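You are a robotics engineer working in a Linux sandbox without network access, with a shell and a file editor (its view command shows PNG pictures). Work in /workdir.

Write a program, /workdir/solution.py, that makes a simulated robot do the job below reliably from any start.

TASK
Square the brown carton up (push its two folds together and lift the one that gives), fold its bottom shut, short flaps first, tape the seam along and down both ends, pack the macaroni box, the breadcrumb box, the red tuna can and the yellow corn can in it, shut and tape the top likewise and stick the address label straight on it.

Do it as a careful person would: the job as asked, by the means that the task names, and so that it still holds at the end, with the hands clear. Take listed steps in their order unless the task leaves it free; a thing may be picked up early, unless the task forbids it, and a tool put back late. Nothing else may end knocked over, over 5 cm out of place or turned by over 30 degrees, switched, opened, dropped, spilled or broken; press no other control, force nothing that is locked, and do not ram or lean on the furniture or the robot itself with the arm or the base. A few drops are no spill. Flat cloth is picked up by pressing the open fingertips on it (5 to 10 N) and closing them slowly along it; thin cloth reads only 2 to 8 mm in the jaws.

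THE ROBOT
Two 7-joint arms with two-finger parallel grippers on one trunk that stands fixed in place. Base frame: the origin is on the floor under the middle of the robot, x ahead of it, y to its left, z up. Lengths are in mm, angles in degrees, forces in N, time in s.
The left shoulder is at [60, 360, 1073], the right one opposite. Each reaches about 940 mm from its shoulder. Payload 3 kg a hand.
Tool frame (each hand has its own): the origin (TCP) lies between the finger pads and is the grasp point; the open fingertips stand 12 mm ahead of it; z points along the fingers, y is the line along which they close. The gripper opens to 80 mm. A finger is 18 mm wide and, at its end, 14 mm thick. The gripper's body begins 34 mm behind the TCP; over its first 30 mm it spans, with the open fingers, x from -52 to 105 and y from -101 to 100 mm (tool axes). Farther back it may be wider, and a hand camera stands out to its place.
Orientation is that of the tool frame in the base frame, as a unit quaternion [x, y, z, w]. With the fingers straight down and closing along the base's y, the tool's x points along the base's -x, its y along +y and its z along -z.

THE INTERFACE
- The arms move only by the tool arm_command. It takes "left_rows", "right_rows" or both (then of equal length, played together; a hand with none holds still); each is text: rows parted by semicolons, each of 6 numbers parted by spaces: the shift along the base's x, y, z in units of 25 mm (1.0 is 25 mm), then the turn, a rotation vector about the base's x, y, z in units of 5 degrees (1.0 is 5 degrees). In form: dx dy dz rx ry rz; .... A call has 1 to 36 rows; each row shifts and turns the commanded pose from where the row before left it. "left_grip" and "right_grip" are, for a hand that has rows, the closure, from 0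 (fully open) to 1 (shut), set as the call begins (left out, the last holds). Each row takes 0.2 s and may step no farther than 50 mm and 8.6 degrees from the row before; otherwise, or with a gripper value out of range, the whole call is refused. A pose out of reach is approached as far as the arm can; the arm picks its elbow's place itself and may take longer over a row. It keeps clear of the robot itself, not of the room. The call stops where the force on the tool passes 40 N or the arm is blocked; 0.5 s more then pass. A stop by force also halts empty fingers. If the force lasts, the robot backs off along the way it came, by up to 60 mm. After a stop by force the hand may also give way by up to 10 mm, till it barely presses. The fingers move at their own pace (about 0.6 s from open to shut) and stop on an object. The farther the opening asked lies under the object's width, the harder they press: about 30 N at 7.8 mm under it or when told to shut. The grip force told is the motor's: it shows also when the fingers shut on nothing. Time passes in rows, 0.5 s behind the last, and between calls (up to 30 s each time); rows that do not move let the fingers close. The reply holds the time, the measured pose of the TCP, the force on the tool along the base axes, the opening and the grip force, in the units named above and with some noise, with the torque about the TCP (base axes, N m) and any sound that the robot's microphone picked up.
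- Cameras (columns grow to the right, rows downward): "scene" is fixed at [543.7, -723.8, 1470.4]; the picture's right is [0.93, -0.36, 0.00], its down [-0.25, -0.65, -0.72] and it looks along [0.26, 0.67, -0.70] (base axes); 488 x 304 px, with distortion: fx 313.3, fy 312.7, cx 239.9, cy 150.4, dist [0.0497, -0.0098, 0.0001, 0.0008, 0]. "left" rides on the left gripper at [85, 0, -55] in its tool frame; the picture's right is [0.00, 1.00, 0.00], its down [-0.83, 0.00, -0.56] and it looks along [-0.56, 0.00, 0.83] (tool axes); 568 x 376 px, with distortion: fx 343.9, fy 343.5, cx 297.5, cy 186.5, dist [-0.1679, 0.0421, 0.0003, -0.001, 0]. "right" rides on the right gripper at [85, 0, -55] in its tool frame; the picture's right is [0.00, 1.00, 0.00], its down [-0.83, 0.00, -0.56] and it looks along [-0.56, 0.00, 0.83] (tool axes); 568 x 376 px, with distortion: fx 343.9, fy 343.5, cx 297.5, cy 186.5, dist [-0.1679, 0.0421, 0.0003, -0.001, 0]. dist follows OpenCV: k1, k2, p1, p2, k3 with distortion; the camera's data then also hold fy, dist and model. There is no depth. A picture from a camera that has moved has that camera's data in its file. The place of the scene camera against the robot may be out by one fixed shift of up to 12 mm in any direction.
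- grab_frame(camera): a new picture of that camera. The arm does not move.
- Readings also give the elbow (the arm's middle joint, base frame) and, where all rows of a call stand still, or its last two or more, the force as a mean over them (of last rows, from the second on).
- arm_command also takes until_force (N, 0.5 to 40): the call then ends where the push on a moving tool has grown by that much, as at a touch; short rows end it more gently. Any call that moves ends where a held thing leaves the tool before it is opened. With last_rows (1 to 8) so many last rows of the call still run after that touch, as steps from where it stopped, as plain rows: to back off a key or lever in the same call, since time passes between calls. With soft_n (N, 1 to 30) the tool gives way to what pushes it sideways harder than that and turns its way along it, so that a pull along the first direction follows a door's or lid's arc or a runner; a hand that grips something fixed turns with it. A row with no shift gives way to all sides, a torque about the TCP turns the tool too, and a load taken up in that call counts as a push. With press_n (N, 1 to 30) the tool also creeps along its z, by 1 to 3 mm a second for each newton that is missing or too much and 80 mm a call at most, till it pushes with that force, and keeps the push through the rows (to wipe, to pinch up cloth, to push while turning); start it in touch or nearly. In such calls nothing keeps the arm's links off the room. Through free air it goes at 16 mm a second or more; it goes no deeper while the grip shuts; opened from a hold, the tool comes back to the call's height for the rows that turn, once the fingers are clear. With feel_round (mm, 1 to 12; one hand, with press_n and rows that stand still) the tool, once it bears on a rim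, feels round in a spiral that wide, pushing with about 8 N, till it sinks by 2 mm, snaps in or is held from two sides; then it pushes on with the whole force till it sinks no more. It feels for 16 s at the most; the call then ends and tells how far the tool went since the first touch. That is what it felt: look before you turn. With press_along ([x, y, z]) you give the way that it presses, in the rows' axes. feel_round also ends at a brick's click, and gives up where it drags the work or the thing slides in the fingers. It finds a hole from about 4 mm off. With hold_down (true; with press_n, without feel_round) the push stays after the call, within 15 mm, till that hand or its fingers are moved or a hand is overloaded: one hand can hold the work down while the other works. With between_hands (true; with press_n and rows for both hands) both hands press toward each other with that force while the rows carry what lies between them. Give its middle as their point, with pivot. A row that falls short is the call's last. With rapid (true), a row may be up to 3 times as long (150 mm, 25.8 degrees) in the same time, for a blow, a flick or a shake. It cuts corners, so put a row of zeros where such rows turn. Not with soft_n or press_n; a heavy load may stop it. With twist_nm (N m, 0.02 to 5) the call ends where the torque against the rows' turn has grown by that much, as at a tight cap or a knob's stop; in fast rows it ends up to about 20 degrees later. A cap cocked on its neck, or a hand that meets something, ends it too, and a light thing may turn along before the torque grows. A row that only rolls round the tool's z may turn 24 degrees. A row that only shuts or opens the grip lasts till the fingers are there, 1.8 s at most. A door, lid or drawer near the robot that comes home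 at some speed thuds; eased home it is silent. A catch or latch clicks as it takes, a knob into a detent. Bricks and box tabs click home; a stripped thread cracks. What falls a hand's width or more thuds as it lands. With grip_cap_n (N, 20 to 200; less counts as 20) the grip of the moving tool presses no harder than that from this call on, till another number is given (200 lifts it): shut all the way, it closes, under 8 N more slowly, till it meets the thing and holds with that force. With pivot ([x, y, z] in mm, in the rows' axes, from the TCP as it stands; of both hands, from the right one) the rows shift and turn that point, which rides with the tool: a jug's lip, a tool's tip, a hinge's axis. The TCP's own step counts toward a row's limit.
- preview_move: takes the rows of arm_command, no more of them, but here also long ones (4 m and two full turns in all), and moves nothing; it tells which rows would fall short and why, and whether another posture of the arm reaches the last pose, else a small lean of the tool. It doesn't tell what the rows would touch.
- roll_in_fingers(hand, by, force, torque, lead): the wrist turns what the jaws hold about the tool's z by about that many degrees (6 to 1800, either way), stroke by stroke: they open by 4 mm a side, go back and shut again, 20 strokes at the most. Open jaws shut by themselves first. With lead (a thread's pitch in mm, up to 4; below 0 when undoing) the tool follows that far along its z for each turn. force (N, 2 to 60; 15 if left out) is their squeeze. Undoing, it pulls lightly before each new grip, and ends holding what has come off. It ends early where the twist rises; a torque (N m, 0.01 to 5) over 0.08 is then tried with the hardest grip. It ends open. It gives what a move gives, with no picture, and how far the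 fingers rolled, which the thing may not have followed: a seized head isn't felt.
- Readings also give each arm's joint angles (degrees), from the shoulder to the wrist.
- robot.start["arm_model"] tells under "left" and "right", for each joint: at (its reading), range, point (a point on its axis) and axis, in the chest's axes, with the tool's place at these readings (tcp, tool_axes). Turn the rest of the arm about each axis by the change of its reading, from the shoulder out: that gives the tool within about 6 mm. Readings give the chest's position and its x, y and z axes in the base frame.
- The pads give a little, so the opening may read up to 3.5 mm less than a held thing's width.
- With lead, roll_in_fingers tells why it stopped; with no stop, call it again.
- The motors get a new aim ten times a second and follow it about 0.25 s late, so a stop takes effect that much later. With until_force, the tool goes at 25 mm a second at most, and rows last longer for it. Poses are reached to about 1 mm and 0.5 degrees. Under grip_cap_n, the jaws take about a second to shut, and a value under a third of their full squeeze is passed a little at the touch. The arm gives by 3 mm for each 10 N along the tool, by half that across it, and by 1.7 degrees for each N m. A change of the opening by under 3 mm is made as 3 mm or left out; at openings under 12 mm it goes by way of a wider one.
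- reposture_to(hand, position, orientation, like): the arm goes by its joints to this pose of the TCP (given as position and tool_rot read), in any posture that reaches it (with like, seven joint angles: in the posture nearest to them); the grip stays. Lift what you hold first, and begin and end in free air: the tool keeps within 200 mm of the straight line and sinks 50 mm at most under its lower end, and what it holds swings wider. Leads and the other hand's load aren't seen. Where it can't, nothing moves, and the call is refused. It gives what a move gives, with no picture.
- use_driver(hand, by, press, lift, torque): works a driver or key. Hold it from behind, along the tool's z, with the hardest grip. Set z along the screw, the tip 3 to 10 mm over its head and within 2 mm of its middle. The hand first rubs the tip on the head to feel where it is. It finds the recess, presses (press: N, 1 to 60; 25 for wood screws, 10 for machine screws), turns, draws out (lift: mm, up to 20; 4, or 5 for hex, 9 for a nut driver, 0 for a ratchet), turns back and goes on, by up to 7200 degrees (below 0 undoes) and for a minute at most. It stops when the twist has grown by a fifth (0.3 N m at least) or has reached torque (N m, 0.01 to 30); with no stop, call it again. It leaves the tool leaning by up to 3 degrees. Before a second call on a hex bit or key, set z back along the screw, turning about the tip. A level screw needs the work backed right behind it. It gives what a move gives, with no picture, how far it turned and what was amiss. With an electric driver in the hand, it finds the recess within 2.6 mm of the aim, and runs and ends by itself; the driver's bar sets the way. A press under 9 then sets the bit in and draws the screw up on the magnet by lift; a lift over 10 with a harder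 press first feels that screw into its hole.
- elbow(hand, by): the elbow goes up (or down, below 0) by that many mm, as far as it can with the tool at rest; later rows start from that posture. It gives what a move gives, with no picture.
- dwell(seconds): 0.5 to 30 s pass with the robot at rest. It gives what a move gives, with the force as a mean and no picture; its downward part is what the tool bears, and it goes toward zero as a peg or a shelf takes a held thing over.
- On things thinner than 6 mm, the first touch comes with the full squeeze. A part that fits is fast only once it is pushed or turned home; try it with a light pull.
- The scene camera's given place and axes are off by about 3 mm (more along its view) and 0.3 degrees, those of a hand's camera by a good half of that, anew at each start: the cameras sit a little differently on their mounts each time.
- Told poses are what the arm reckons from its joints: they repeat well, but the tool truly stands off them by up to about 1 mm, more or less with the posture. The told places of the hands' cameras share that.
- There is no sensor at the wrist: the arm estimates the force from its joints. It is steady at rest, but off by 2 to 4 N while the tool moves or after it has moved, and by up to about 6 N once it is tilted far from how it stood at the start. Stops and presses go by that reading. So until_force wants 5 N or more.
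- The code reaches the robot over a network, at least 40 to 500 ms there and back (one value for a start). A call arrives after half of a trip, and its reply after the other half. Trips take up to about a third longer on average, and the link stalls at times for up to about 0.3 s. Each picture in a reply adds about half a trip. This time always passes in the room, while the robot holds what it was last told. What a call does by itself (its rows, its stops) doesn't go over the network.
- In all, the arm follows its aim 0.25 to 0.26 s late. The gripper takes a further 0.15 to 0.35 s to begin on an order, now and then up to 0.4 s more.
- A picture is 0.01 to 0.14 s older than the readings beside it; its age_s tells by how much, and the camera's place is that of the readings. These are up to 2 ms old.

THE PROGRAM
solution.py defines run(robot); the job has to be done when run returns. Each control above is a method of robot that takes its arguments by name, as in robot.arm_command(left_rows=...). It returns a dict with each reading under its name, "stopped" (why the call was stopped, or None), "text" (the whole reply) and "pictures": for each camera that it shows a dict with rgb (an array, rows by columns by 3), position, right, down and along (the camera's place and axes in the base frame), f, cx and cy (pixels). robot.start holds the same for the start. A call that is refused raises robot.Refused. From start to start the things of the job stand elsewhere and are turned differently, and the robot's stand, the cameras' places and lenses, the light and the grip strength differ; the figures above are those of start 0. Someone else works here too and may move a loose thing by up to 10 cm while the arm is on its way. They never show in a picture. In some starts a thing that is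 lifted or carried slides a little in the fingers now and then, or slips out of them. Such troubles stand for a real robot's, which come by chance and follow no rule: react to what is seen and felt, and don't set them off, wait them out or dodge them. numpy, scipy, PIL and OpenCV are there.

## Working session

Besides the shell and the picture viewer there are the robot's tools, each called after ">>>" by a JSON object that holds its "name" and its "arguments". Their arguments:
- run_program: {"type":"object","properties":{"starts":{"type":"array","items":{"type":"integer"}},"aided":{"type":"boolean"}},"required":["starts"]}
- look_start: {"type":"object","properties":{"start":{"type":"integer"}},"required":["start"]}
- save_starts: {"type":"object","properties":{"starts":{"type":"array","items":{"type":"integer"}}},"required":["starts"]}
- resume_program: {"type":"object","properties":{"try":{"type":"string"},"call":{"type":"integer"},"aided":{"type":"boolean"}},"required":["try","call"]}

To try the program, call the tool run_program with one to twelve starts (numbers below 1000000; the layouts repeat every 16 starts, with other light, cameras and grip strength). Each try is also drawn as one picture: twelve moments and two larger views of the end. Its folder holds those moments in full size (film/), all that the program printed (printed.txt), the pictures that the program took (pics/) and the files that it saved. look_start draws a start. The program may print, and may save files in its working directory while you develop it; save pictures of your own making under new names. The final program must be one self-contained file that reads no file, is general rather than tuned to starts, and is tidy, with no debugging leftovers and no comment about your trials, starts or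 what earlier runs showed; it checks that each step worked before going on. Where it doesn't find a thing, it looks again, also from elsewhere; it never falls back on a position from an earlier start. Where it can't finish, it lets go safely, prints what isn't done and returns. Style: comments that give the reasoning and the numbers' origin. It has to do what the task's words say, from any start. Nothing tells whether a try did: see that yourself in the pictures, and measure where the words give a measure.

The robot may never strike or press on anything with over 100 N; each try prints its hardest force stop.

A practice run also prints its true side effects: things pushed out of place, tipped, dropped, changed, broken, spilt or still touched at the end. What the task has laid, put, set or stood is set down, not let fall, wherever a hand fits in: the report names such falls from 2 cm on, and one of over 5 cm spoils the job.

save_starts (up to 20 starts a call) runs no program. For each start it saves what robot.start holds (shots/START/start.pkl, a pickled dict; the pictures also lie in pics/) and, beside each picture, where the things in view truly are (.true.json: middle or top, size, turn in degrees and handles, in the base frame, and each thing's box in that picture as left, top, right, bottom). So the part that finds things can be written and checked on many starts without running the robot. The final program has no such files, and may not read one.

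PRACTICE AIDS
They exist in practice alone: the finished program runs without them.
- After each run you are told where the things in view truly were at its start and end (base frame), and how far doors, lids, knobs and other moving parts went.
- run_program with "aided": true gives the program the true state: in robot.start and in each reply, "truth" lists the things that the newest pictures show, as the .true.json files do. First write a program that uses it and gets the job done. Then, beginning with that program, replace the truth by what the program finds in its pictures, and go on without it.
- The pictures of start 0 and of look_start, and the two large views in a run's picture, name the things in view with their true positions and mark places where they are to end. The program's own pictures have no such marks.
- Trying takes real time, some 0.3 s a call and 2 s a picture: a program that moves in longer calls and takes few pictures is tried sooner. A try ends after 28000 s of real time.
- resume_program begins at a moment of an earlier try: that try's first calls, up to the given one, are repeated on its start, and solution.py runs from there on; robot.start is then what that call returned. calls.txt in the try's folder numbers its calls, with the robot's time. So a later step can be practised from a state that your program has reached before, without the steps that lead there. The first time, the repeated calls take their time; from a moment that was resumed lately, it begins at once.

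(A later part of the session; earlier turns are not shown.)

>>> {"name": "resume_program", "arguments": {"try": "054_start21", "call": 132, "aided": true}}

```text
start 21: the program ran to its end; ended at 380 s after 43 calls; force stops 0; side effects: kit tape gun is still touched; picture: runs/057_start21/film.png
truly, at the start (base frame, mm): brown carton middle [723.0, -225.0, 752.0], turned -90.0 degrees; macaroni box middle [919.0, -110.0, 770.0], turned 51.0 degrees; brown carton inside top [678.0, -225.0, 828.0], turned -90.0 degrees; breadcrumb box middle [939.0, -292.0, 767.0], turned -68.0 degrees; red tuna can middle [752.0, 11.0, 769.0], turned -93.0 degrees; yellow corn can middle [634.0, 60.0, 771.0], turned 133.0 degrees; address label middle [848.0, 45.0, 825.0], turned -90.0 degrees; label feeder middle [874.0, 45.0, 787.0], turned -90.0 degrees; brown carton back bottom flap middle [634.0, -375.0, 761.0], turned to 0.0 degrees (shut 90.0, open 0.0); brown carton front bottom flap middle [634.0, -225.0, 752.0], turned to 0.0 degrees (shut 90.0, open 0.0); brown carton left bottom flap middle [638.0, -190.0, 758.0], turned to 0.0 degrees (shut 90.0, open 0.0); brown carton back wall middle [723.0, -375.0, 761.0], turned to 178.0 degrees (shut 90.0, open 0.0); brown carton left wall middle [723.0, -190.0, 758.0], turned to 2.0 degrees (shut 90.0, open 0.0)
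truly, at the end (base frame, mm): brown carton middle [233.0, -314.0, 59.0], turned 144.0 degrees; macaroni box middle [829.0, -320.0, 804.0], turned 91.0 degrees; brown carton inside top [277.0, -253.0, 11.0], turned 144.0 degrees; breadcrumb box middle [826.0, -319.0, 767.0], turned 90.0 degrees; red tuna can middle [719.0, 63.0, 769.0], turned -123.0 degrees; yellow corn can middle [634.0, 60.0, 771.0], turned 133.0 degrees; address label middle [848.0, 45.0, 825.0], turned -90.0 degrees; red tape gun middle [474.0, -191.0, 1020.0], turned 0.0 degrees; label feeder middle [874.0, 45.0, 787.0], turned -90.0 degrees
truly, parts that move: brown carton back bottom flap turns from 90 (shut) to 0 (open) degrees: 0 at the start, -62.1 to 90.3 on the way, 90.3 at the end; brown carton front bottom flap turns from 90 (shut) to 0 (open) degrees: 0 at the start, -63.8 to 90.3 on the way, 90.3 at the end; brown carton left bottom flap turns from 90 (shut) to 0 (open) degrees: 0 at the start, 0 to 127.7 on the way, 90 at the end; brown carton back wall turns from 90 (shut) to 0 (open) degrees: 178 at the start, 45 to 178 on the way, 92.5 at the end; brown carton left wall turns from 90 (shut) to 0 (open) degrees: 2 at the start, 2 to 135 on the way, 87.5 at the end; brown carton back top flap turns from 90 (shut) to 0 (open) degrees: 0 at the start, -1.1 to 1.7 on the way, 0.7 at the end; brown carton left top flap turns from 90 (shut) to 0 (open) degrees: 0 at the start, 0 to 0 on the way, -0 at the end; brown carton front top flap turns from 90 (shut) to 0 (open) degrees: 0 at the start, 0 to 3.9 on the way, 2 at the end
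```

```bash
cd /workdir && grep '^G' runs/057_start21/log.txt | sed 's/  */ /g; s/\. / /g; s/\.\]/]/g'
```

```text
G (140, -42, 86) roller [141 1 -45] pry 0 g22.0 F [-0 -0 -2] 668.0 
G (118, -42, 86) roller [124 0 -45] pry 0 g22.0 F [ 4 1 -4] 668.0 
G (118, -42, 86, 9) roller [125 1 -47] pry 9 g25.1 F [ 4 1 -4] 668.0 rip
G (118, 3, 86, 12) roller [126 1 -1] pry 12 g26.3 F [ 5 2 -5] 668.0 rip
G (116, 16, 86, 6) roller [114 3 11] pry 5 g23.7 F [ 3 2 -3] 668.0 rip
G (102, 15, 86) roller [119 2 8] pry 5 g23.4 F [ 4 0 -1] 668.0 
G (90, 12, 84) roller [119 3 5] pry 7 g24.5 F [ 4 0 -0] 668.0 
G (70, 12, 80) roller [116 4 11] pry 12 g26.0 F [6 2 2] 668.0 
G (-20, 11, 70) roller [-20 3 1] pry -1 g22.0 F [ 0 1 -4] None snap, thud, thud
G (-104, 10, 45) roller [-99 2 1] pry -0 g22.0 F [ 1 1 -4] None 
G (-118, 10, 43.0) roller [-112 2 1] pry -0 g22.0 F [ 1 -1 -3] None 
G (-126, 8, 40.5) roller [-121 3 -1] pry -0 g22.0 F [ 1 0 -4] None 
G (-131, 4, 38.0) roller [-126 2 -4] pry -0 g22.0 F [ 1 -0 -4] None 
G (-132, 1, 36.0) roller [-127 2 -8] pry -1 g22.0 F [ 0 2 -3] None 
G (-131, -7, 35) roller [-126 3 -15] pry -0 g22.0 F [ 0 1 -3] None 
G (-119, -11, 28) roller [-113 2 -19] pry -1 g22.0 F [-0 -2 -4] None 
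G (-119, -15, 10) roller [-111 3 -18] pry 0 g22.0 F [ 1 0 -2] None 
G (-119, -45, 10) roller [-111 2 -48] pry -0 g22.0 F [-1 0 -2] None 
G (-135, -45, 35) roller [-128 2 -50] pry 0 g22.0 F [-0 1 -4] None 
G (-160, -45, 55) roller [-155 3 -53] pry 0 g22.0 F [ 0 1 -2] None 
```

```bash
cd /workdir; ls; ls src dev; wc -l src/*.py; cat dev/b; cat dev/j6.py
```

```text
dev
pics
runs
shots
solution.py
src
start0
dev:
b
cam.py
dry.py
dry2.py
e1.py
e10.py
e2.py
e3.py
e4.py
e5.py
e6.py
e7.py
e8.py
e9.py
f1.py
f2.py
f3.py
f4.py
f5.py
f6.py
f7.py
f8.py
g1.py
g2.py
g3.py
g4.py
g5.py
g6.py
g7.py
g8.py
h1.py
h2.py
h3.py
h4.py
h5.py
h6.py
h7.py
hooks.py
i1.py
i2.py
i3.py
i4.py
i5.py
i6.py
i7.py
i8.py
i9.py
j1.py
j2.py
j3.py
j4.py
j5.py
j6.py
kin.py
last
lay.py
lib0.py
lib1.py
mont.py
p.py
pf.py
rep.py
s
stubs.py
tab.py
vis.py

src:
a_base.py
b_model.py
c_sight.py
d_find.py
j_job.py
z_main.py
  319 src/a_base.py
   79 src/b_model.py
  217 src/c_sight.py
  158 src/d_find.py
  878 src/j_job.py
   12 src/z_main.py
 1663 total
#!/usr/bin/env python3
"""b exp.py [run mark]: build solution.py from src/*.py (not z_main) + hooks + experiment"""
import sys,glob,pickle
s=''.join(open(f).read()+'\n\n' for f in sorted(glob.glob('/workdir/src/[a-y]*.py')))+open('/workdir/dev/hooks.py').read()+open('/workdir/dev/stubs.py').read()
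if len(sys.argv)>2:
    d=glob.glob("/workdir/runs/%03d_start%s"%(int(sys.argv[2].split("_")[0]),(sys.argv[2].split("_")+["*"])[1]))[0]; ck=open(d+'/ck_%s.pkl'%sys.argv[3],'rb').read()
    s+='\n_CK=%r\n_MARK=%r\n'%(ck,sys.argv[3])
    for l in open(d+'/log.txt'):
        if l.startswith('MARK '+sys.argv[3]+' '): print(d.split('/')[-1],l.strip())
else: s+='\n_CK=None\n_MARK=None\n'
s+=open('/workdir/dev/'+sys.argv[1]).read()
compile(s,'solution.py','exec'); open('/workdir/solution.py','w').write(s)
def gunlog(self,tag=''):
    hands=self.hands
    r=hands.robot.grab_frame(camera='scene'); p,rot=hands.pose(R); T={t['name']:t for t in r['truth']}
    g=T.get('red tape gun'); c=T.get('brown carton back wall'); l=hands.last
    rot=rot@turn(Y,-GUN_LEAN); h=np.array(g['handles'][0]); d=rot.T@(np.array(g['centre'])-h)
    a=np.degrees(np.arctan2(d[1],-d[0]))-10.5; G=rot@turn(Z,-a)
    ro=self.carton.rot.T@(h+G@vec(-236,-34,0)-self.carton.origin)
    log('G',tag,'roller',ro.round(),'pry %.0f'%a,'g%.1f'%l['right_finger_gap'],'F',np.array(l['right_contact_force']).round(),c and c['centre'][0],hands.heard.replace('heard:','')); hands.heard=''
def run(robot):
    self=play0(robot); hands=self.hands; hands.settle((R,))
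    hands.holds[R]=22,None
    carton=self.carton=Frame((669.8,-180.4,927),3.0)
    def roller(x, up, tilt, twist=0):
        gun = carton.rot @ turn(Y, tilt - 90) @ leaning(90, 90)
        return (carton.point(x, 0, up) - gun @ vec(GUN_GRIP - 236, -34, 0), gun @ turn(Z, twist) @ turn(Y, GUN_LEAN))
    def roll(*stages, **options):
        for st in stages:
            hands.move(R, roller(*st), **options); gunlog(self,st)
    hands.travel({R: roller(160, 45, 80)}, self.safe_height())
    roll((140, -42, 86), step=30)
    roll((118, -42, 86), (118, -42, 86, 9), step=5, swing=3)
    roll(*FAR, step=6, swing=3)
    hands.move(L, from_side(carton, L, -70, 0, 30, 40, yaw=40), from_side(carton, L, -50, 60, 30, 22), from_side(carton, L, -10, 55, 20, 22), gap=80)
    hands.move(L, from_side(carton, L, -10, 55, -8, 22), step=6)
    roll((-20, 11, 70), (-104, 10, 45), step=12)
    roll(*NEAR, step=6, swing=4)
    roll((-135, -45, 35), (-160, -45, 55), step=20)
FAR=(118, 3, 86, 12), (116, 16, 86, 6), (102, 15, 86), (90, 12, 84), (70, 12, 80)
NEAR=*((round(-111 - 21 * sind(a)), round(1 + 10 * cosd(a)), 45 - a / 10) for a in (20, 45, 70, 90)),(-131, -7, 35), (-119, -11, 28), (-119, -15, 10), (-119, -45, 10)
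```

```bash
cd /workdir; sed -n 1,330p src/j_job.py
```

```text
# How the goods are held for packing: the hand, its lean, the fingertips' depth under the top and distance
# from the middle, and how much the hand swerves to the left as it leaves.
HOLDS = {MACARONI: (R, 33, 12, 15, 0), BREADCRUMBS: (R, 33, 11, 22, 0), TUNA: (L, 28, 12, 0, 0.5), CORN: (L, 10, 12, 0, 0.5)}
# How the tape gun is held: how far ahead of the handle's middle, and the hand's lean.
GUN_GRIP, GUN_LEAN = 56, -18


def from_side(frame, hand, x, out, up, pitch, edge=-1, yaw=0):
    """The hand comes from its own side, camera on top, with the fingers pitch degrees under the level.
    out is counted from the frame toward that side."""
    return frame.tip((x, SIDE[hand] * out, up), yaw - 90 * SIDE[hand], 90 - pitch, edge=edge)


def away(pose, by, aside):
    """On the way back from a grasp: along the fingers, and a share of that to the left."""
    return shifted(backed(pose, by), aside * by * Y)


class Job:
    """The steps of the job, and what is known of the table."""

    def __init__(self, robot):
        self.hands, self.eyes = Hands(robot), Eyes()
        self.things = {}            # Blocks by name: the goods, and what else a hand has to keep off
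        self.set_out = {}           # where goods have been set down to wait
        self.near_edge = self.left_edge = None
        self.flat = None            # the middle of the flat carton
        self.fold = None            # where its left fold is to lie for squaring
        self.work = None            # where the carton is worked on from then on: the middle of its foot
        self.carton = None          # the squared carton: the middle of its rim, x along the seam
        self.gun = self.label = None

    def steps(self):
        return [('make room for the carton', self.make_room),
                ('square the carton up', self.square_up),
                ('stand it bottom up', self.upend),
                ('fold the short bottom flaps', self.crease_short_flaps),
                ('turn its seam toward the robot', self.swing_round),
                ('shut the bottom', self.shut_bottom),
                ('tape the bottom', self.tape),
                ('stand it upright', self.stand_upright),
                ('open its top wide', self.open_top),
                ('pack the macaroni box', self.pack_macaroni),
                ('pack the breadcrumb box', self.pack_breadcrumbs),
                ('pack the tuna can', self.pack_tuna),
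                ('pack the corn can', self.pack_corn),
                ('shut the top', self.shut_top),
                ('tape the top', self.tape),
                ('stick the label on', self.stick_label)]

    # Looking

    def look(self, hand):
        return self.eyes.view(self.hands.call('grab_frame', camera=hand)['pictures'][hand], hand, self.hands)

    def view(self, hand, target, along, tilt, distance):
        """The pose from which the hand's camera looks at the target, along an azimuth and tilted from
        straight down, or more if the arm needs that. The camera is set at 34 degrees to the fingers."""
        for tilt in range(tilt, tilt + 25, 6):
            rot = leaning(along + 180, 34 - tilt)
            pose = target - distance * (heading(along) * sind(tilt) - Z * cosd(tilt)) - rot @ CAMERA, rot
            if self.hands.reaches(hand, pose):
                break
        return pose

    def safe_height(self):
        """Over the goods, the gun and the feeder, and over the carton's flaps once it stands."""
        return (self.carton.origin[2] if self.carton else TABLE) + 150

    def from_above(self, see, *known, which=(L, R)):
        """What see makes of pictures from high over the table, taken from more places until it is sure."""
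        views = []
        places = [{L: (500, 90), R: (590, -380)}, {L: (620, 0), R: (500, -520)}, {L: (560, 280), R: (650, -430)}]
        for place in places:
            self.hands.travel({h: (vec(*place[h], 1130), leaning(180)) for h in which}, self.safe_height(),
                              gaps={h: 80 for h in which})
            views += [self.look(h) for h in which]
            try:
                return see(views, *known)
            except NotSeen:
                if place is places[-1]:
                    raise

    def close_in(self, hand, see, known, hover):
        """Take the hand to hover(place) and look from there, since someone may have moved the thing while
        the hand was on its way. Gives the thing's place."""
        for _ in range(4):
            self.hands.travel({hand: hover(known)}, self.safe_height(), gaps={hand: 80})
            try:
                seen = see([self.look(hand)], known)
                if np.linalg.norm(seen.origin - known.origin) < 12:
                    return seen
                known = seen
            except NotSeen:
                known = self.from_above(see, known, which=[hand])
        raise Trouble('what the hand went for would not stay in its place')

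    def take_stock(self, views):
        """Find all that lies on the table beside the flat carton."""
        if not self.work:
            self.near_edge, self.left_edge = see_table(views)
        self.set_flat(see_flat(views, self.flat))
        for name in SIZES:
            hidden = name == BREADCRUMBS and self.things[MACARONI].origin[2] > TABLE + 10
            if not hidden:
                self.things[name] = see_goods(views, name, self.things.get(name))
        self.gun, self.label = see_gun(views, self.gun), see_label(views, self.label)
        self.things['gun'] = Block(self.gun.moved(93, -15, -29), (310, 60, 58))
        self.things['tape roll'] = Block(self.gun.moved(126, 26, -29), (110, 110, 58), cylinder=True)
        self.things['feeder'] = Block(self.label.moved(72, 0, -75), (145, 120, 76))

    def set_flat(self, flat):
        self.flat = flat
        self.things['flat'] = Block(flat, (2 * FLAP + WALL, LENGTH + WIDTH, 12))

    def look_at_carton(self, which=(L, R), along=45):
        target = self.carton.point(10, 0, -45)
        self.hands.travel({h: self.view(h, target, -along * SIDE[h], 40, 460) for h in which},
                          self.carton.origin[2] + 170, gaps={h: 80 for h in which})
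        for hand in which:
            self.hands.unwind(hand)
        return [self.look(h) for h in which]

    def check_carton(self, long_flaps, short_flaps, which=(L, R), sides=(45, 30, 60)):
        """Measure where the carton stands, and make sure that its flaps stand at about these angles."""
        for along in sides:
            views = self.look_at_carton(which, along)
            try:
                self.carton = see_carton(views, self.carton, long_flaps, short_flaps)
                return views
            except NotSeen:
                if along == sides[-1]:
                    raise

    def park(self, hand):
        middle = self.work.origin[1] if self.work else -100
        return vec(520, middle + 340 * SIDE[hand], 1100), leaning(180)

    def travel_alone(self, hand, pose, gap=80):
        """One hand goes to work while the other gets out of its way."""
        other = L if hand == R else R
        self.hands.travel({hand: pose, other: self.park(other)}, self.safe_height(), gaps={hand: gap})

    def let_go(self):
        """Put back what a hand still holds, and take both hands up out of the way."""
        hands = self.hands
        hands.settle((L, R))
        for hand in (R, L):
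            with suppress(Trouble, hands.robot.Refused):
                if hand in hands.holds:
                    width, pose = hands.holds[hand]
                    hands.put(hand, pose, self.safe_height(), width + 14)
            with suppress(Trouble, hands.robot.Refused):
                hands.grip(hand, max(hands.gap(hand), 20))
                hands.meets(hand, backed(hands.aim[hand], 30))
            with suppress(Trouble, hands.robot.Refused):
                hands.travel({hand: self.park(hand)}, self.safe_height())

    # Moving the goods

    def clearance(self, points, but, also=()):
        return min(thing.distance(points) for thing in [*also, *(t for name, t in self.things.items() if name not in but)])

    def fits(self, hand, pose, gap, but, aside=0, also=()):
        """Whether the hand gets down to this pose and away again, with a few mm to spare."""
        for p in (pose, away(pose, 30, aside), away(pose, 90, aside), shifted(away(pose, 90, aside), 50 * Z)):
            points = hand_points(p, gap)
            if points[:, 2].min() < TABLE + 2 or self.clearance(points, but, also) < 3:
                return False
        return all(self.hands.reaches(hand, shifted(p, 3 * unit(pose[0] - SHOULDER[hand])))
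                   for p in (pose, away(pose, 90, aside)))

    def still_there(self, hand, name):
        """Take a close look, since someone may have moved the thing while the hand was on its way."""
        thing = self.things[name]
        with suppress(NotSeen):
            seen = see_goods([self.look(hand)], name, thing)
            if np.linalg.norm(seen.origin - thing.origin) < 8 and abs(seen.turned_from(thing)) < 8:
                self.things[name] = seen
                return True
        self.things[name] = self.from_above(see_goods, name, thing)
        return False

    def pick(self, hand, name, choose, aside=0):
        """Take a thing, or tell that there is no way to. choose() gives the grasp for where it lies now, as
        Block.grasp takes it."""
        hands = self.hands
        for _ in range(6):
            thing, grasp = self.things[name], choose()
            if not grasp:
                return False
            self.travel_alone(hand, away(thing.grasp(*grasp), 90, aside))
            if not self.still_there(hand, name):
                continue
            pose = self.things[name].grasp(grasp[0] + self.things[name].turned_from(thing), *grasp[1:])
            hands.move(hand, away(pose, 35, aside), gap=thing.size[1] + 16)
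            if hands.take_hold(hand, pose, thing.size[1]):
                with suppress(Slipped):
                    hands.move(hand, shifted(pose, 8 * Z), shifted(away(pose, 80, aside), 8 * Z), step=20)
                    return True
            hands.move(hand, hands.aim[hand], away(pose, 90, aside), gap=thing.size[1] + 16)
        raise Trouble('could not take hold of the ' + name)

    def shift_goods(self, hand, name, spots):
        """Move a thing to the first of these places that the hand can take it to."""
        hands, gap, depth = self.hands, SIZES[name][1] + 16, SIZES[name][2] / 2 - 1
        plan = []

        def cameras(thing):
            return (90, 105, 75, 120, 60, 150, 30, 180, 0, -30, 210) if thing.cylinder else (thing.yaw, thing.yaw + 180)

        def grasps(thing):
            """Leaning, rolling and gripping a box's near end all add to the reach, but rolled pads lie askew."""
            far = [(45, 0)] if thing.cylinder else [(35, -18), (45, -18), (45, 20 - thing.size[0] / 2)]
            for roll in (0,) if thing.cylinder else (0, -5, 5, -10, 10, -15, 15):
                for (lean, along), camera in product([(0, 0), (12, 0), (24, 0), (35, 0)] + far, cameras(thing)):
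                    yield camera, lean, roll, depth, along

        def gets_down(pose):
            return self.fits(hand, pose, gap, [name]) and all(
                self.clearance(hand_points(shifted(pose, up * Z), gap), [name]) > 3 for up in (40, 80, 120))

        def choose():
            thing = self.things[name]
            for grasp in grasps(thing):
                if self.fits(hand, thing.grasp(*grasp), gap, [name]):
                    for goal in map(thing.at, spots):
                        for pose in (goal.grasp(camera, *grasp[1:]) for camera in cameras(goal)):
                            if gets_down(pose):
                                plan[:] = goal, pose
                                return grasp

        self.set_out.pop(name, None)
        for _ in range(5):
            if not self.pick(hand, name, choose):
                self.slide_goods(hand, name, spots)
            else:
                try:
                    hands.put(hand, plan[1], self.safe_height(), gap - 2)
                    self.things[name] = self.set_out[name] = plan[0]
                    hands.move(hand, backed(hands.aim[hand], 70), step=25)
                except Slipped:
                    self.things[name] = self.from_above(see_goods, name)
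            if self.waits(name):
                return
        raise Trouble('found no way to move the ' + name)

    def waits(self, name):
        return name in self.set_out and np.linalg.norm(self.things[name].origin - self.set_out[name].origin) < 8

    def slide_goods(self, to_hand, name, spots):
        """Slide a thing that can't be gripped, with the fingertips on its top: it holds to them better than
        to the table. A can goes straight to one of the spots if it can; else the thing goes toward a shoulder
        and into the open. Leaning by 45 degrees, the hand reaches farthest. A box is touched beyond its
        middle if possible, so that it doesn't tip over its near edge."""
        hands, thing = self.hands, self.things[name]

        def on_top(beyond, hand, along, swerve, lean, by=0, up=0):
            reach = Frame(thing.point(along, 0, 0) + by, azimuth(thing.origin - SHOULDER[hand]) + swerve)
            return reach.tip((beyond, 0, thing.size[2] + up), 0, lean, edge=-1)

        def room(by):
            outline = thing.outline() + by
            return min(self.clearance(outline, [name]), outline[:, 0].min() - self.near_edge + 8,
                       self.left_edge - outline[:, 1].max() + 8)

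        moves = [heading(a) * length for a in range(0, 360, 15) for length in (20, 35, 50, 65)]
        moves.sort(key=lambda by: np.linalg.norm(thing.origin + by - SHOULDER[to_hand]) - min(room(by), 25))
        straight = [spot.origin - thing.origin for spot in spots if thing.distance(spot.origin[None]) < 80]
        moves = [by for by in (straight if thing.cylinder else []) + moves if min(room(0.6 * by), room(by)) > 8]
        beyond, along = ([0], [0]) if thing.cylinder else ((8, 2, -4), (0, -20, 20))
        touches = product(beyond, (to_hand, L if to_hand == R else R), along, (0, -20, 20, -40, 40, -60), (45, 35, 20, 8))
        ways = ((touch, by) for touch in touches if self.fits(touch[1], on_top(*touch), 0, [name])
                for by in moves[:20] if self.fits(touch[1], on_top(*touch, by), 0, [name]))
        touch, by = next(ways, (None, None))
        if touch is None:
            raise Trouble('the %s is out of reach' % name)
        hand = touch[1]
        self.travel_alone(hand, backed(on_top(*touch), 90))
        if self.still_there(hand, name):
            goal, thing = thing.at(Frame(thing.origin + by, thing.yaw)), self.things[name]
            by = goal.origin - thing.origin
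            # Aimed this much too low, the arm presses with about 13 N; it is softer far out, where the boxes
            # lie. A lighter press or a faster pull lets the fingertips slip.
            low = -7 if thing.cylinder else -11
            hands.move(hand, on_top(*touch, 0, 12), gap=0)
            hands.move(hand, on_top(*touch, 0, low), step=6)
            hands.move(hand, on_top(*touch, by, low), step=2)
            self.things[name] = goal
            if thing.cylinder and any(np.allclose(spot.origin, goal.origin) for spot in spots):
                self.set_out[name] = goal
            hands.move(hand, on_top(*touch, by, 20), backed(on_top(*touch, by, 20), 70), step=25)
            hands.grip(hand, 80)
            self.still_there(hand, name)

    def make_room(self):
        """Bring the flat carton to where both hands reach all round it, and the goods to where they can
        still be taken once the carton stands in front of them. A fresh look decides each move."""
        self.from_above(self.take_stock)
        if not self.work:
            self.choose_places()
        # Behind the right end of the flat carton there is room for one box only, so they are stacked.
        stack = [self.work.moved(160, y, 0, 90) for y in (-145, -155, -165)]
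        for _ in range(14):
            can = self.can_to_move()
            beside = [self.things[name] for name in BOXES if self.things[name].origin[0] < stack[0].origin[0] - 10]
            left = min([self.fold.origin[1]] + [box.outline()[:, 1].min() - 10 for box in beside if box.origin[1] > self.flat.origin[1]])
            goal = Frame((self.work.origin[0], left - 185, TABLE))
            lower, upper = (self.things[name] for name in BOXES)
            if can:
                self.shift_goods(L, *can)
            elif np.linalg.norm(self.flat.origin - goal.origin) > 6 or abs(self.flat.yaw) > 2.5:
                self.slide_flat(goal)
            elif np.linalg.norm(lower.origin - stack[1].origin) > 20:
                self.shift_goods(R, BREADCRUMBS, stack)
            elif upper.origin[2] < TABLE + 10:
                self.shift_goods(R, MACARONI, [lower.moved(0, 0, lower.size[2])])
            else:
                return
            self.from_above(self.take_stock)
        raise Trouble('the things would not stay in their places')

    def choose_places(self):
        """The carton stays as far right as it lies, away from the feeder, with its flaps ending just over the
        table's edge, where a hand can get low."""
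        x, roll = self.near_edge + 120, self.things['tape roll'].outline()[:, 1].max()
        fold = max(self.flat.origin[1] + 185, -160)         # the left hand reaches no farther
        # At first the right hand needs 45 mm between the flat carton, 370 mm wide, and the tape roll.
        self.fold = Frame((x, max(fold, roll + 415), TABLE))
        # Later the left hand has to reach down into the carton, and the cans need table beside it.
```

```bash
cd /workdir; sed -n 330,610p src/j_job.py
```

```text
        # Later the left hand has to reach down into the carton, and the cans need table beside it.
        self.work = Frame((x, max(max(fold, roll + 370) - LENGTH / 2, min(-175, self.left_edge - 230)), TABLE))

    def can_to_move(self):
        """A can that has to move, and places for it. One that has no good place yet may wait for its turn,
        unless it is in the way; then the other one has to give up its place."""
        cans = sorted(CANS, key=lambda name: -self.things[name].origin[1])
        strays = [name for name in cans if not (self.waits(name) or self.stands_well(name, self.things[name], 0))]
        urgent = any(self.in_the_way(self.things[name], 0) for name in strays)
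        for name in strays + [name for name in cans if urgent and name not in strays]:
            spots = self.good_spots(name)
            if spots:
                return name, spots
        if urgent:
            raise Trouble('there is no room for the cans')

    def in_the_way(self, can, spare):
        """Of the wall that swings over the left fold in squaring, or of the hand that pushes there."""
        x, y, _ = can.origin - self.work.origin
        return (x < 170 and y < LENGTH / 2 + 80 + spare or
                can.distance(hand_points(self.fold.tip((-8, 0, 1), 90, -1.5, edge=-1), 48)) < 4 + spare / 2)

    def stands_well(self, name, thing, spare):
        """Whether a thing can stay where it is until it is taken for packing."""
        if not self.carton and self.in_the_way(thing, spare):
            return False
        rim = self.carton or self.work.moved(0, 0, UPRIGHT_RIM - TABLE)
        return bool(self.packing_grasp(name, thing, rim, 6 + spare))

    def good_spots(self, name):
        """Free places for a thing to wait in, the best first: beside the carton, on the side of its hand.
        Only the tuna can is low enough to stand under the left hand's camera, so it leaves the table's front
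        to the corn."""
        thing, side = self.things[name], SIDE[HOLDS[name][0]]
        best = vec(self.near_edge + (38 if name == CORN else 128), self.work.origin[1] + side * 240, TABLE)
        ys = np.arange(self.left_edge - 32, self.work.origin[1] - 300, -10)
        grid = [Frame((x, y, TABLE), 90) for x in self.near_edge + np.arange(38, 300, 15) for y in ys
                if side * (y - self.work.origin[1]) > 150]
        grid.sort(key=lambda spot: np.linalg.norm((spot.origin - best) * (1, 2, 0)))
        free = (spot for spot in grid if self.clearance(thing.at(spot).outline(), [name, 'flat']) > 30)
        return list(islice((spot for spot in free if self.stands_well(name, thing.at(spot), 6)), 8))

    def slide_flat(self, goal):
        """Slide and turn the flat carton by two fingertips on its middle."""
        hands, flat = self.hands, self.flat
        self.travel_alone(R, self.view(R, flat.point(25, 0, 0), 0, 25, 370))
        flat = see_flat([self.look(R)], flat)
        hands.travel({R: flat.tip((0, 0, 30), 180)}, TABLE + 100)
        if hands.meets(R, flat.tip((0, 0, 0), 180), force=6):
            press = hands.aim[R][0][2] - 12 - TABLE - 5
            pulled = Frame((goal.origin[0], flat.origin[1], TABLE))
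            hands.move(R, *(f.tip((0, 0, press), 180) for f in (flat, pulled, goal)), step=15, swing=3)
            self.set_flat(goal)
        hands.shift(R, 30 * Z)

    # Setting the carton up

    def square_up(self):
        """Push the folds together and lift the right one, which gives; then bend the carton well past
        square, since the creases spring back by a third."""
        for _ in range(3):
            if self.lift_fold():
                break
            self.make_room()
        else:
            raise Trouble('the fold would not rise')
        del self.things['flat']
        for seconds in (10, 20, 30):
            self.bend_past_square(seconds)
            self.carton = self.fold.moved(2, -111, WIDTH + 2 * CARD)
            with suppress(NotSeen):
                self.carton = see_tube(self.look_at_carton(), self.carton)
                if abs(self.carton.shear) < 6:
                    return
                self.fold = self.carton.moved(-2, 111 + WIDTH / 2 * sind(self.carton.shear), -WIDTH - 2 * CARD)
        raise Trouble('it would not stay square')

    def on_right_fold(self, angle, push=0, lower=0):
        """The right fold swings round the far end of the lower long wall. The fingers touch it this much
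        above their tips; past square, the tips lie on the short wall, as far from the fold."""
        radius = WIDTH - lower * (angle > 90)
        out, up = -radius * cosd(angle), radius * sind(angle) - lower * (angle <= 90)
        return self.fold.tip((0, out - LENGTH + push, 3.8 + up), 90, edge=1)

    def lift_fold(self):
        """Open the flat carton to 60 degrees between both hands, and tell whether it came along."""
        hands, right = self.hands, self.on_right_fold
        self.fold = self.flat.moved(0, 185, 0)

        def left(push, up=0):
            return self.fold.tip((-8, -push, 1.1 + up), 90, -1.5, edge=-1)

        hands.travel({L: left(-7, 60), R: right(2, -7, -60)}, TABLE + 150, gaps={L: 48, R: 48})
        hands.follow({L: [left(-7, 4)], R: [right(2, -7, -4)]})
        # 14 mm too far on each side, the arms press with 25 N, enough for the fingertips to lift by.
        hands.follow({L: [left(-7), left(14)], R: [right(2, -7), right(2, 14)]}, step=4)
        angles = [*range(4, 25, 2), *range(27, 61, 3)]
        pushes = np.interp(angles, [8, 25, 40], [14, 3, 0])
        hands.follow({L: [left(push) for push in pushes], R: [right(*a) for a in zip(angles, pushes)]}, step=10)
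        # Its springing back holds the right hand 5 mm off its aim.
        if np.linalg.norm(hands.pose(R)[0] - hands.aim[R][0]) < 2.8:
            hands.follow({h: [shifted(hands.aim[h], 50 * Z)] for h in (L, R)})
            return False
        # The right hand now passes over the tape roll, so the carton can go back toward it.
        self.fold = self.fold.moved(0, min(0, self.work.origin[1] + LENGTH / 2 - self.fold.origin[1]), 0)
        hands.follow({L: [left(0)], R: [right(60)]}, step=6)
        hands.wait(3)
        hands.move(R, *(right(angle, -7) for angle in range(54, 10, -6)))
        return True

    def bend_past_square(self, seconds):
        """The carton stays ajar by about 20 degrees. The left fingers go in from the table's edge and hold
        the lowest flap down, while the right ones push the short wall on until it stops, at 135 degrees."""
        hands, right = self.hands, self.on_right_fold

        def pin(x, up):
            return self.fold.tip((x, -WIDTH, up), 180, -60, edge=1)

        hands.travel({L: pin(-156, 7.5), R: right(14, -8, 10)}, self.safe_height(), gaps={L: 60, R: 48})
        hands.move(L, pin(-112, 6.5), step=10)
        hands.move(L, pin(-112, -2.5), step=3)
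        hands.move(R, *(right(angle, 0, 15) for angle in range(18, 139, 6)), step=20)
        hands.wait(seconds)
        hands.move(R, *(right(angle, -5, 15) for angle in range(132, 55, -8)))
        hands.move(L, pin(-112, 6.5), pin(-165, 7.5), step=20)

    def quarter_turn(self, start, half, grip, roll, goal):
        """Clamp the carton between the fingertips of both hands and tip it forward by 90 degrees.

        start and goal lie under its middle, half is half its size, grip is (x, z) from its middle and
        roll is the hands' turn at the start, chosen so that they stay over the things on the table.
        """
        hands = self.hands

        def poses(angle, out, lift=0):
            share = angle / 90
            foot = Frame(start.origin + share * (goal.origin - start.origin), start.yaw * (1 - share))
            middle = foot.point(0, 0, lift + half[0] * sind(angle) + half[2] * cosd(angle))
            both = {}
            for h in (L, R):
                rot = foot.rot @ turn(Y, angle + roll) @ leaning(-90 * SIDE[h], 65)
                touch = middle + foot.rot @ turn(Y, angle) @ vec(grip[0], SIDE[h] * (half[1] + out), grip[1])
                both[h] = touch - 12 * rot[:, 2] - 9 * rot[:, 0], rot
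            return both

        def follow(*stages, **options):
            hands.follow({h: [poses(*stage)[h] for stage in stages] for h in (L, R)}, **options)

        hands.travel(poses(0, 16), TABLE + 260, gaps={L: 36, R: 36})
        # Aimed 4 mm into the carton, each hand presses with about 6 N; it weighs 1 N.
        follow((0, -4), step=5)
        follow(*((angle, -4, 15) for angle in range(0, 91, 6)), step=20)
        follow((90, -4), step=5)
        follow((90, 14), (90, 14, 45), (90, 40, 70), step=15)
        hands.travel({h: (hands.aim[h][0], leaning(-90 * SIDE[h], 65)) for h in (L, R)}, TABLE + 120)

    def upend(self):
        goal = self.work.moved(-18, 0, 0)
        self.quarter_turn(self.carton.moved(0, 0, -WIDTH - 2 * CARD),
                          (FLAP + WALL / 2 + 1, LENGTH / 2 + CARD, WIDTH / 2 + CARD), (-24, 42), -40, goal)
        self.carton = goal.moved(0, 0, UPENDED_RIM - TABLE, -90)

    def crease_short_flaps(self):
        """Fold both short flaps in at once, so that the light carton isn't pushed away, and hold them
        past shut until the creases have set. The hands' bodies stay outside the upright long flaps."""
        self.check_carton(0, 0)
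        hands, hinges = self.hands, self.carton.moved(0, 0, -CARD, 90)

        def poses(inward, up, pitch):
            return {h: from_side(hinges, h, 0, LENGTH / 2 - inward, up, pitch) for h in (L, R)}

        def follow(*stages, **options):
            hands.follow({h: [poses(*stage)[h] for stage in stages] for h in (L, R)}, **options)

        hands.travel(poses(-40, 45, 22), TABLE + 300, gaps={L: 50, R: 50})
        follow((-15, 45, 22))
        follow((-4, 45, 22), (12, 44, 22), (24, 38, 22), (26, 20, 25), (24, 4, 28), (21, -9, 32), (19, -12, 35),
               (17, -17, 40), step=6)
        hands.wait(20)
        follow((20, 30, 30), (-30, 50, 30), step=15)

    def drag_carton(self, goal, long_flaps, short_flaps):
        """Slide and turn the standing carton by its right long flap, until it is seen at the goal."""
        hands = self.hands

        def pinch(frame):
            out, up = on_flap(angle, 41, 2)
            return frame.tip((0, -WIDTH / 2 - out, up), 180, 0, angle)

        for _ in range(4):
            self.check_carton(long_flaps, short_flaps)
            start = self.carton
            if abs(start.yaw - goal.yaw) < 5 and np.linalg.norm(start.origin - goal.origin) < 15:
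                return
            angle = start.right_flap if long_flaps else 0
            self.travel_alone(R, backed(pinch(start), 60), gap=30)
            hands.move(R, pinch(start))
            if hands.grip(R, 0) > 1:
                way = map(Frame, np.linspace(start.origin, goal.origin, 16), np.linspace(start.yaw, goal.yaw, 16))
                hands.move(R, *map(pinch, way))
                self.carton = goal
            hands.grip(R, 30)
            hands.move(R, backed(hands.aim[R], 60))
        raise Trouble('the carton did not follow the hand')

    def swing_round(self):
        """The hands can then come at both long flaps from the sides, and the gun can run along the seam
        toward the robot."""
        self.drag_carton(self.work.moved(0, 0, UPENDED_RIM - TABLE), 0, 77)

    def spread_long_flaps(self, angle):
        """Bend both long flaps outward, out of the hands' way; a good half of the angle stays."""
        hands = self.hands

        def poses(out, up):
            return {h: self.carton.tip((0, SIDE[h] * (WIDTH / 2 + out), up), 90 * SIDE[h], -8, edge=1) for h in (L, R)}

        def follow(*stages, **options):
            hands.follow({h: [poses(*stage)[h] for stage in stages] for h in (L, R)}, **options)

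        hands.travel(poses(70, 130), self.carton.origin[2] + 140, gaps={L: 50, R: 50})
        follow((-10, 100), (-10, 58))
        follow(*(on_flap(-a, 58, 0) for a in np.linspace(5, angle, 8)), step=8)
        hands.wait(3)
        follow(*(on_flap(-a, 58, -6) for a in (60, 40, 20)), (30, 120))

    def shut_bottom(self):
        self.spread_long_flaps(65)
        self.check_carton(-33, 77)
        self.shut_long_flaps(-42)

    def on_long_flap(self, hand, angle, off=CARD):
        """On the outer face of the hand's own long flap, the left hand nearer the robot. The fingertips don't
        slide on card, so they follow the flap's arc; the hand steepens as it sinks, and then bears with its
        lower edge."""
        pitch = np.interp(angle, [45, 85], [15, 36])
        edge = 1 if angle < pitch else -1
        out, up = on_flap(angle, 61 + 9 * edge, off)
        return from_side(self.carton, hand, -45 if hand == L else 70, WIDTH / 2 + out, up, pitch, edge)

    def shut_long_flaps(self, spread):
        """Fold the long flaps over the short ones. The left hand is left holding both down."""
        hands, carton, push = self.hands, self.carton, self.on_long_flap
        # The open right fingers keep both short flaps down until the left long flap is over them.
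        hands.travel({L: from_side(carton, L, -45, 175, 60, 15), R: from_side(carton, R, 0, 3, 130, 55)},
                     self.safe_height(), gaps={L: 80, R: 80})
        hands.follow({L: [push(L, spread, 15)], R: [from_side(carton, R, 0, 3, 55, 55)]})
        hands.move(R, from_side(carton, R, 0, 3, -13, 55), step=10)
        hands.move(L, *(push(L, angle) for angle in range(spread + 2, 53, 5)), step=8)
        hands.move(R, from_side(carton, R, 0, 12, 40, 55), from_side(carton, R, 0, 22, 120, 55), step=20)
        hands.move(L, *(push(L, angle) for angle in range(55, 101, 5)), step=8)
        hands.move(R, from_side(carton, R, 70, 170, 130, 30), push(R, spread, 15), gap=0)
        hands.move(R, *(push(R, angle) for angle in [*range(spread + 2, 95, 5), 95]), step=10)
        hands.move(L, *(push(L, angle) for angle in range(90, 44, -9)), push(L, 45, 25), step=15)
        self.hold_shut()

    def shut_again(self):
        """Creased long flaps spring back to about 50 degrees when they are let go untaped."""
        hands, push = self.hands, self.on_long_flap
        hands.travel({L: push(L, 45, 25), R: push(R, 40, 15)}, self.safe_height(), gaps={L: 80, R: 0})
        hands.move(R, *(push(R, angle) for angle in range(40, 96, 5)), step=10)
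        self.hold_shut()

    def across_seam(self, angle, up=0):
        """The left hand at the near end, one finger on each long flap once its own has come down to 90."""
        out, high = on_flap(angle, 55)
        return from_side(self.carton, L, -70, WIDTH / 2 + out - 20, high + up, 40, yaw=40)

    def hold_shut(self):
        """The left hand takes over from the right one. Aimed 12 mm too low, it presses with about 18 N and
        so holds the carton still."""
        hands, carton, hold = self.hands, self.carton, self.across_seam
        hands.move(L, hold(45, 30), gap=62)
        hands.move(L, *(hold(angle) for angle in range(45, 91, 5)), hold(90, -12), step=8)
        hands.move(R, from_side(carton, R, 70, 26, 30, 36), from_side(carton, R, 70, 120, 80, 30), step=20)

    # Taping

    def tape(self):
        """Tape the seam that the left hand holds shut, and again if the strip doesn't show all along."""
        hands = self.hands
```

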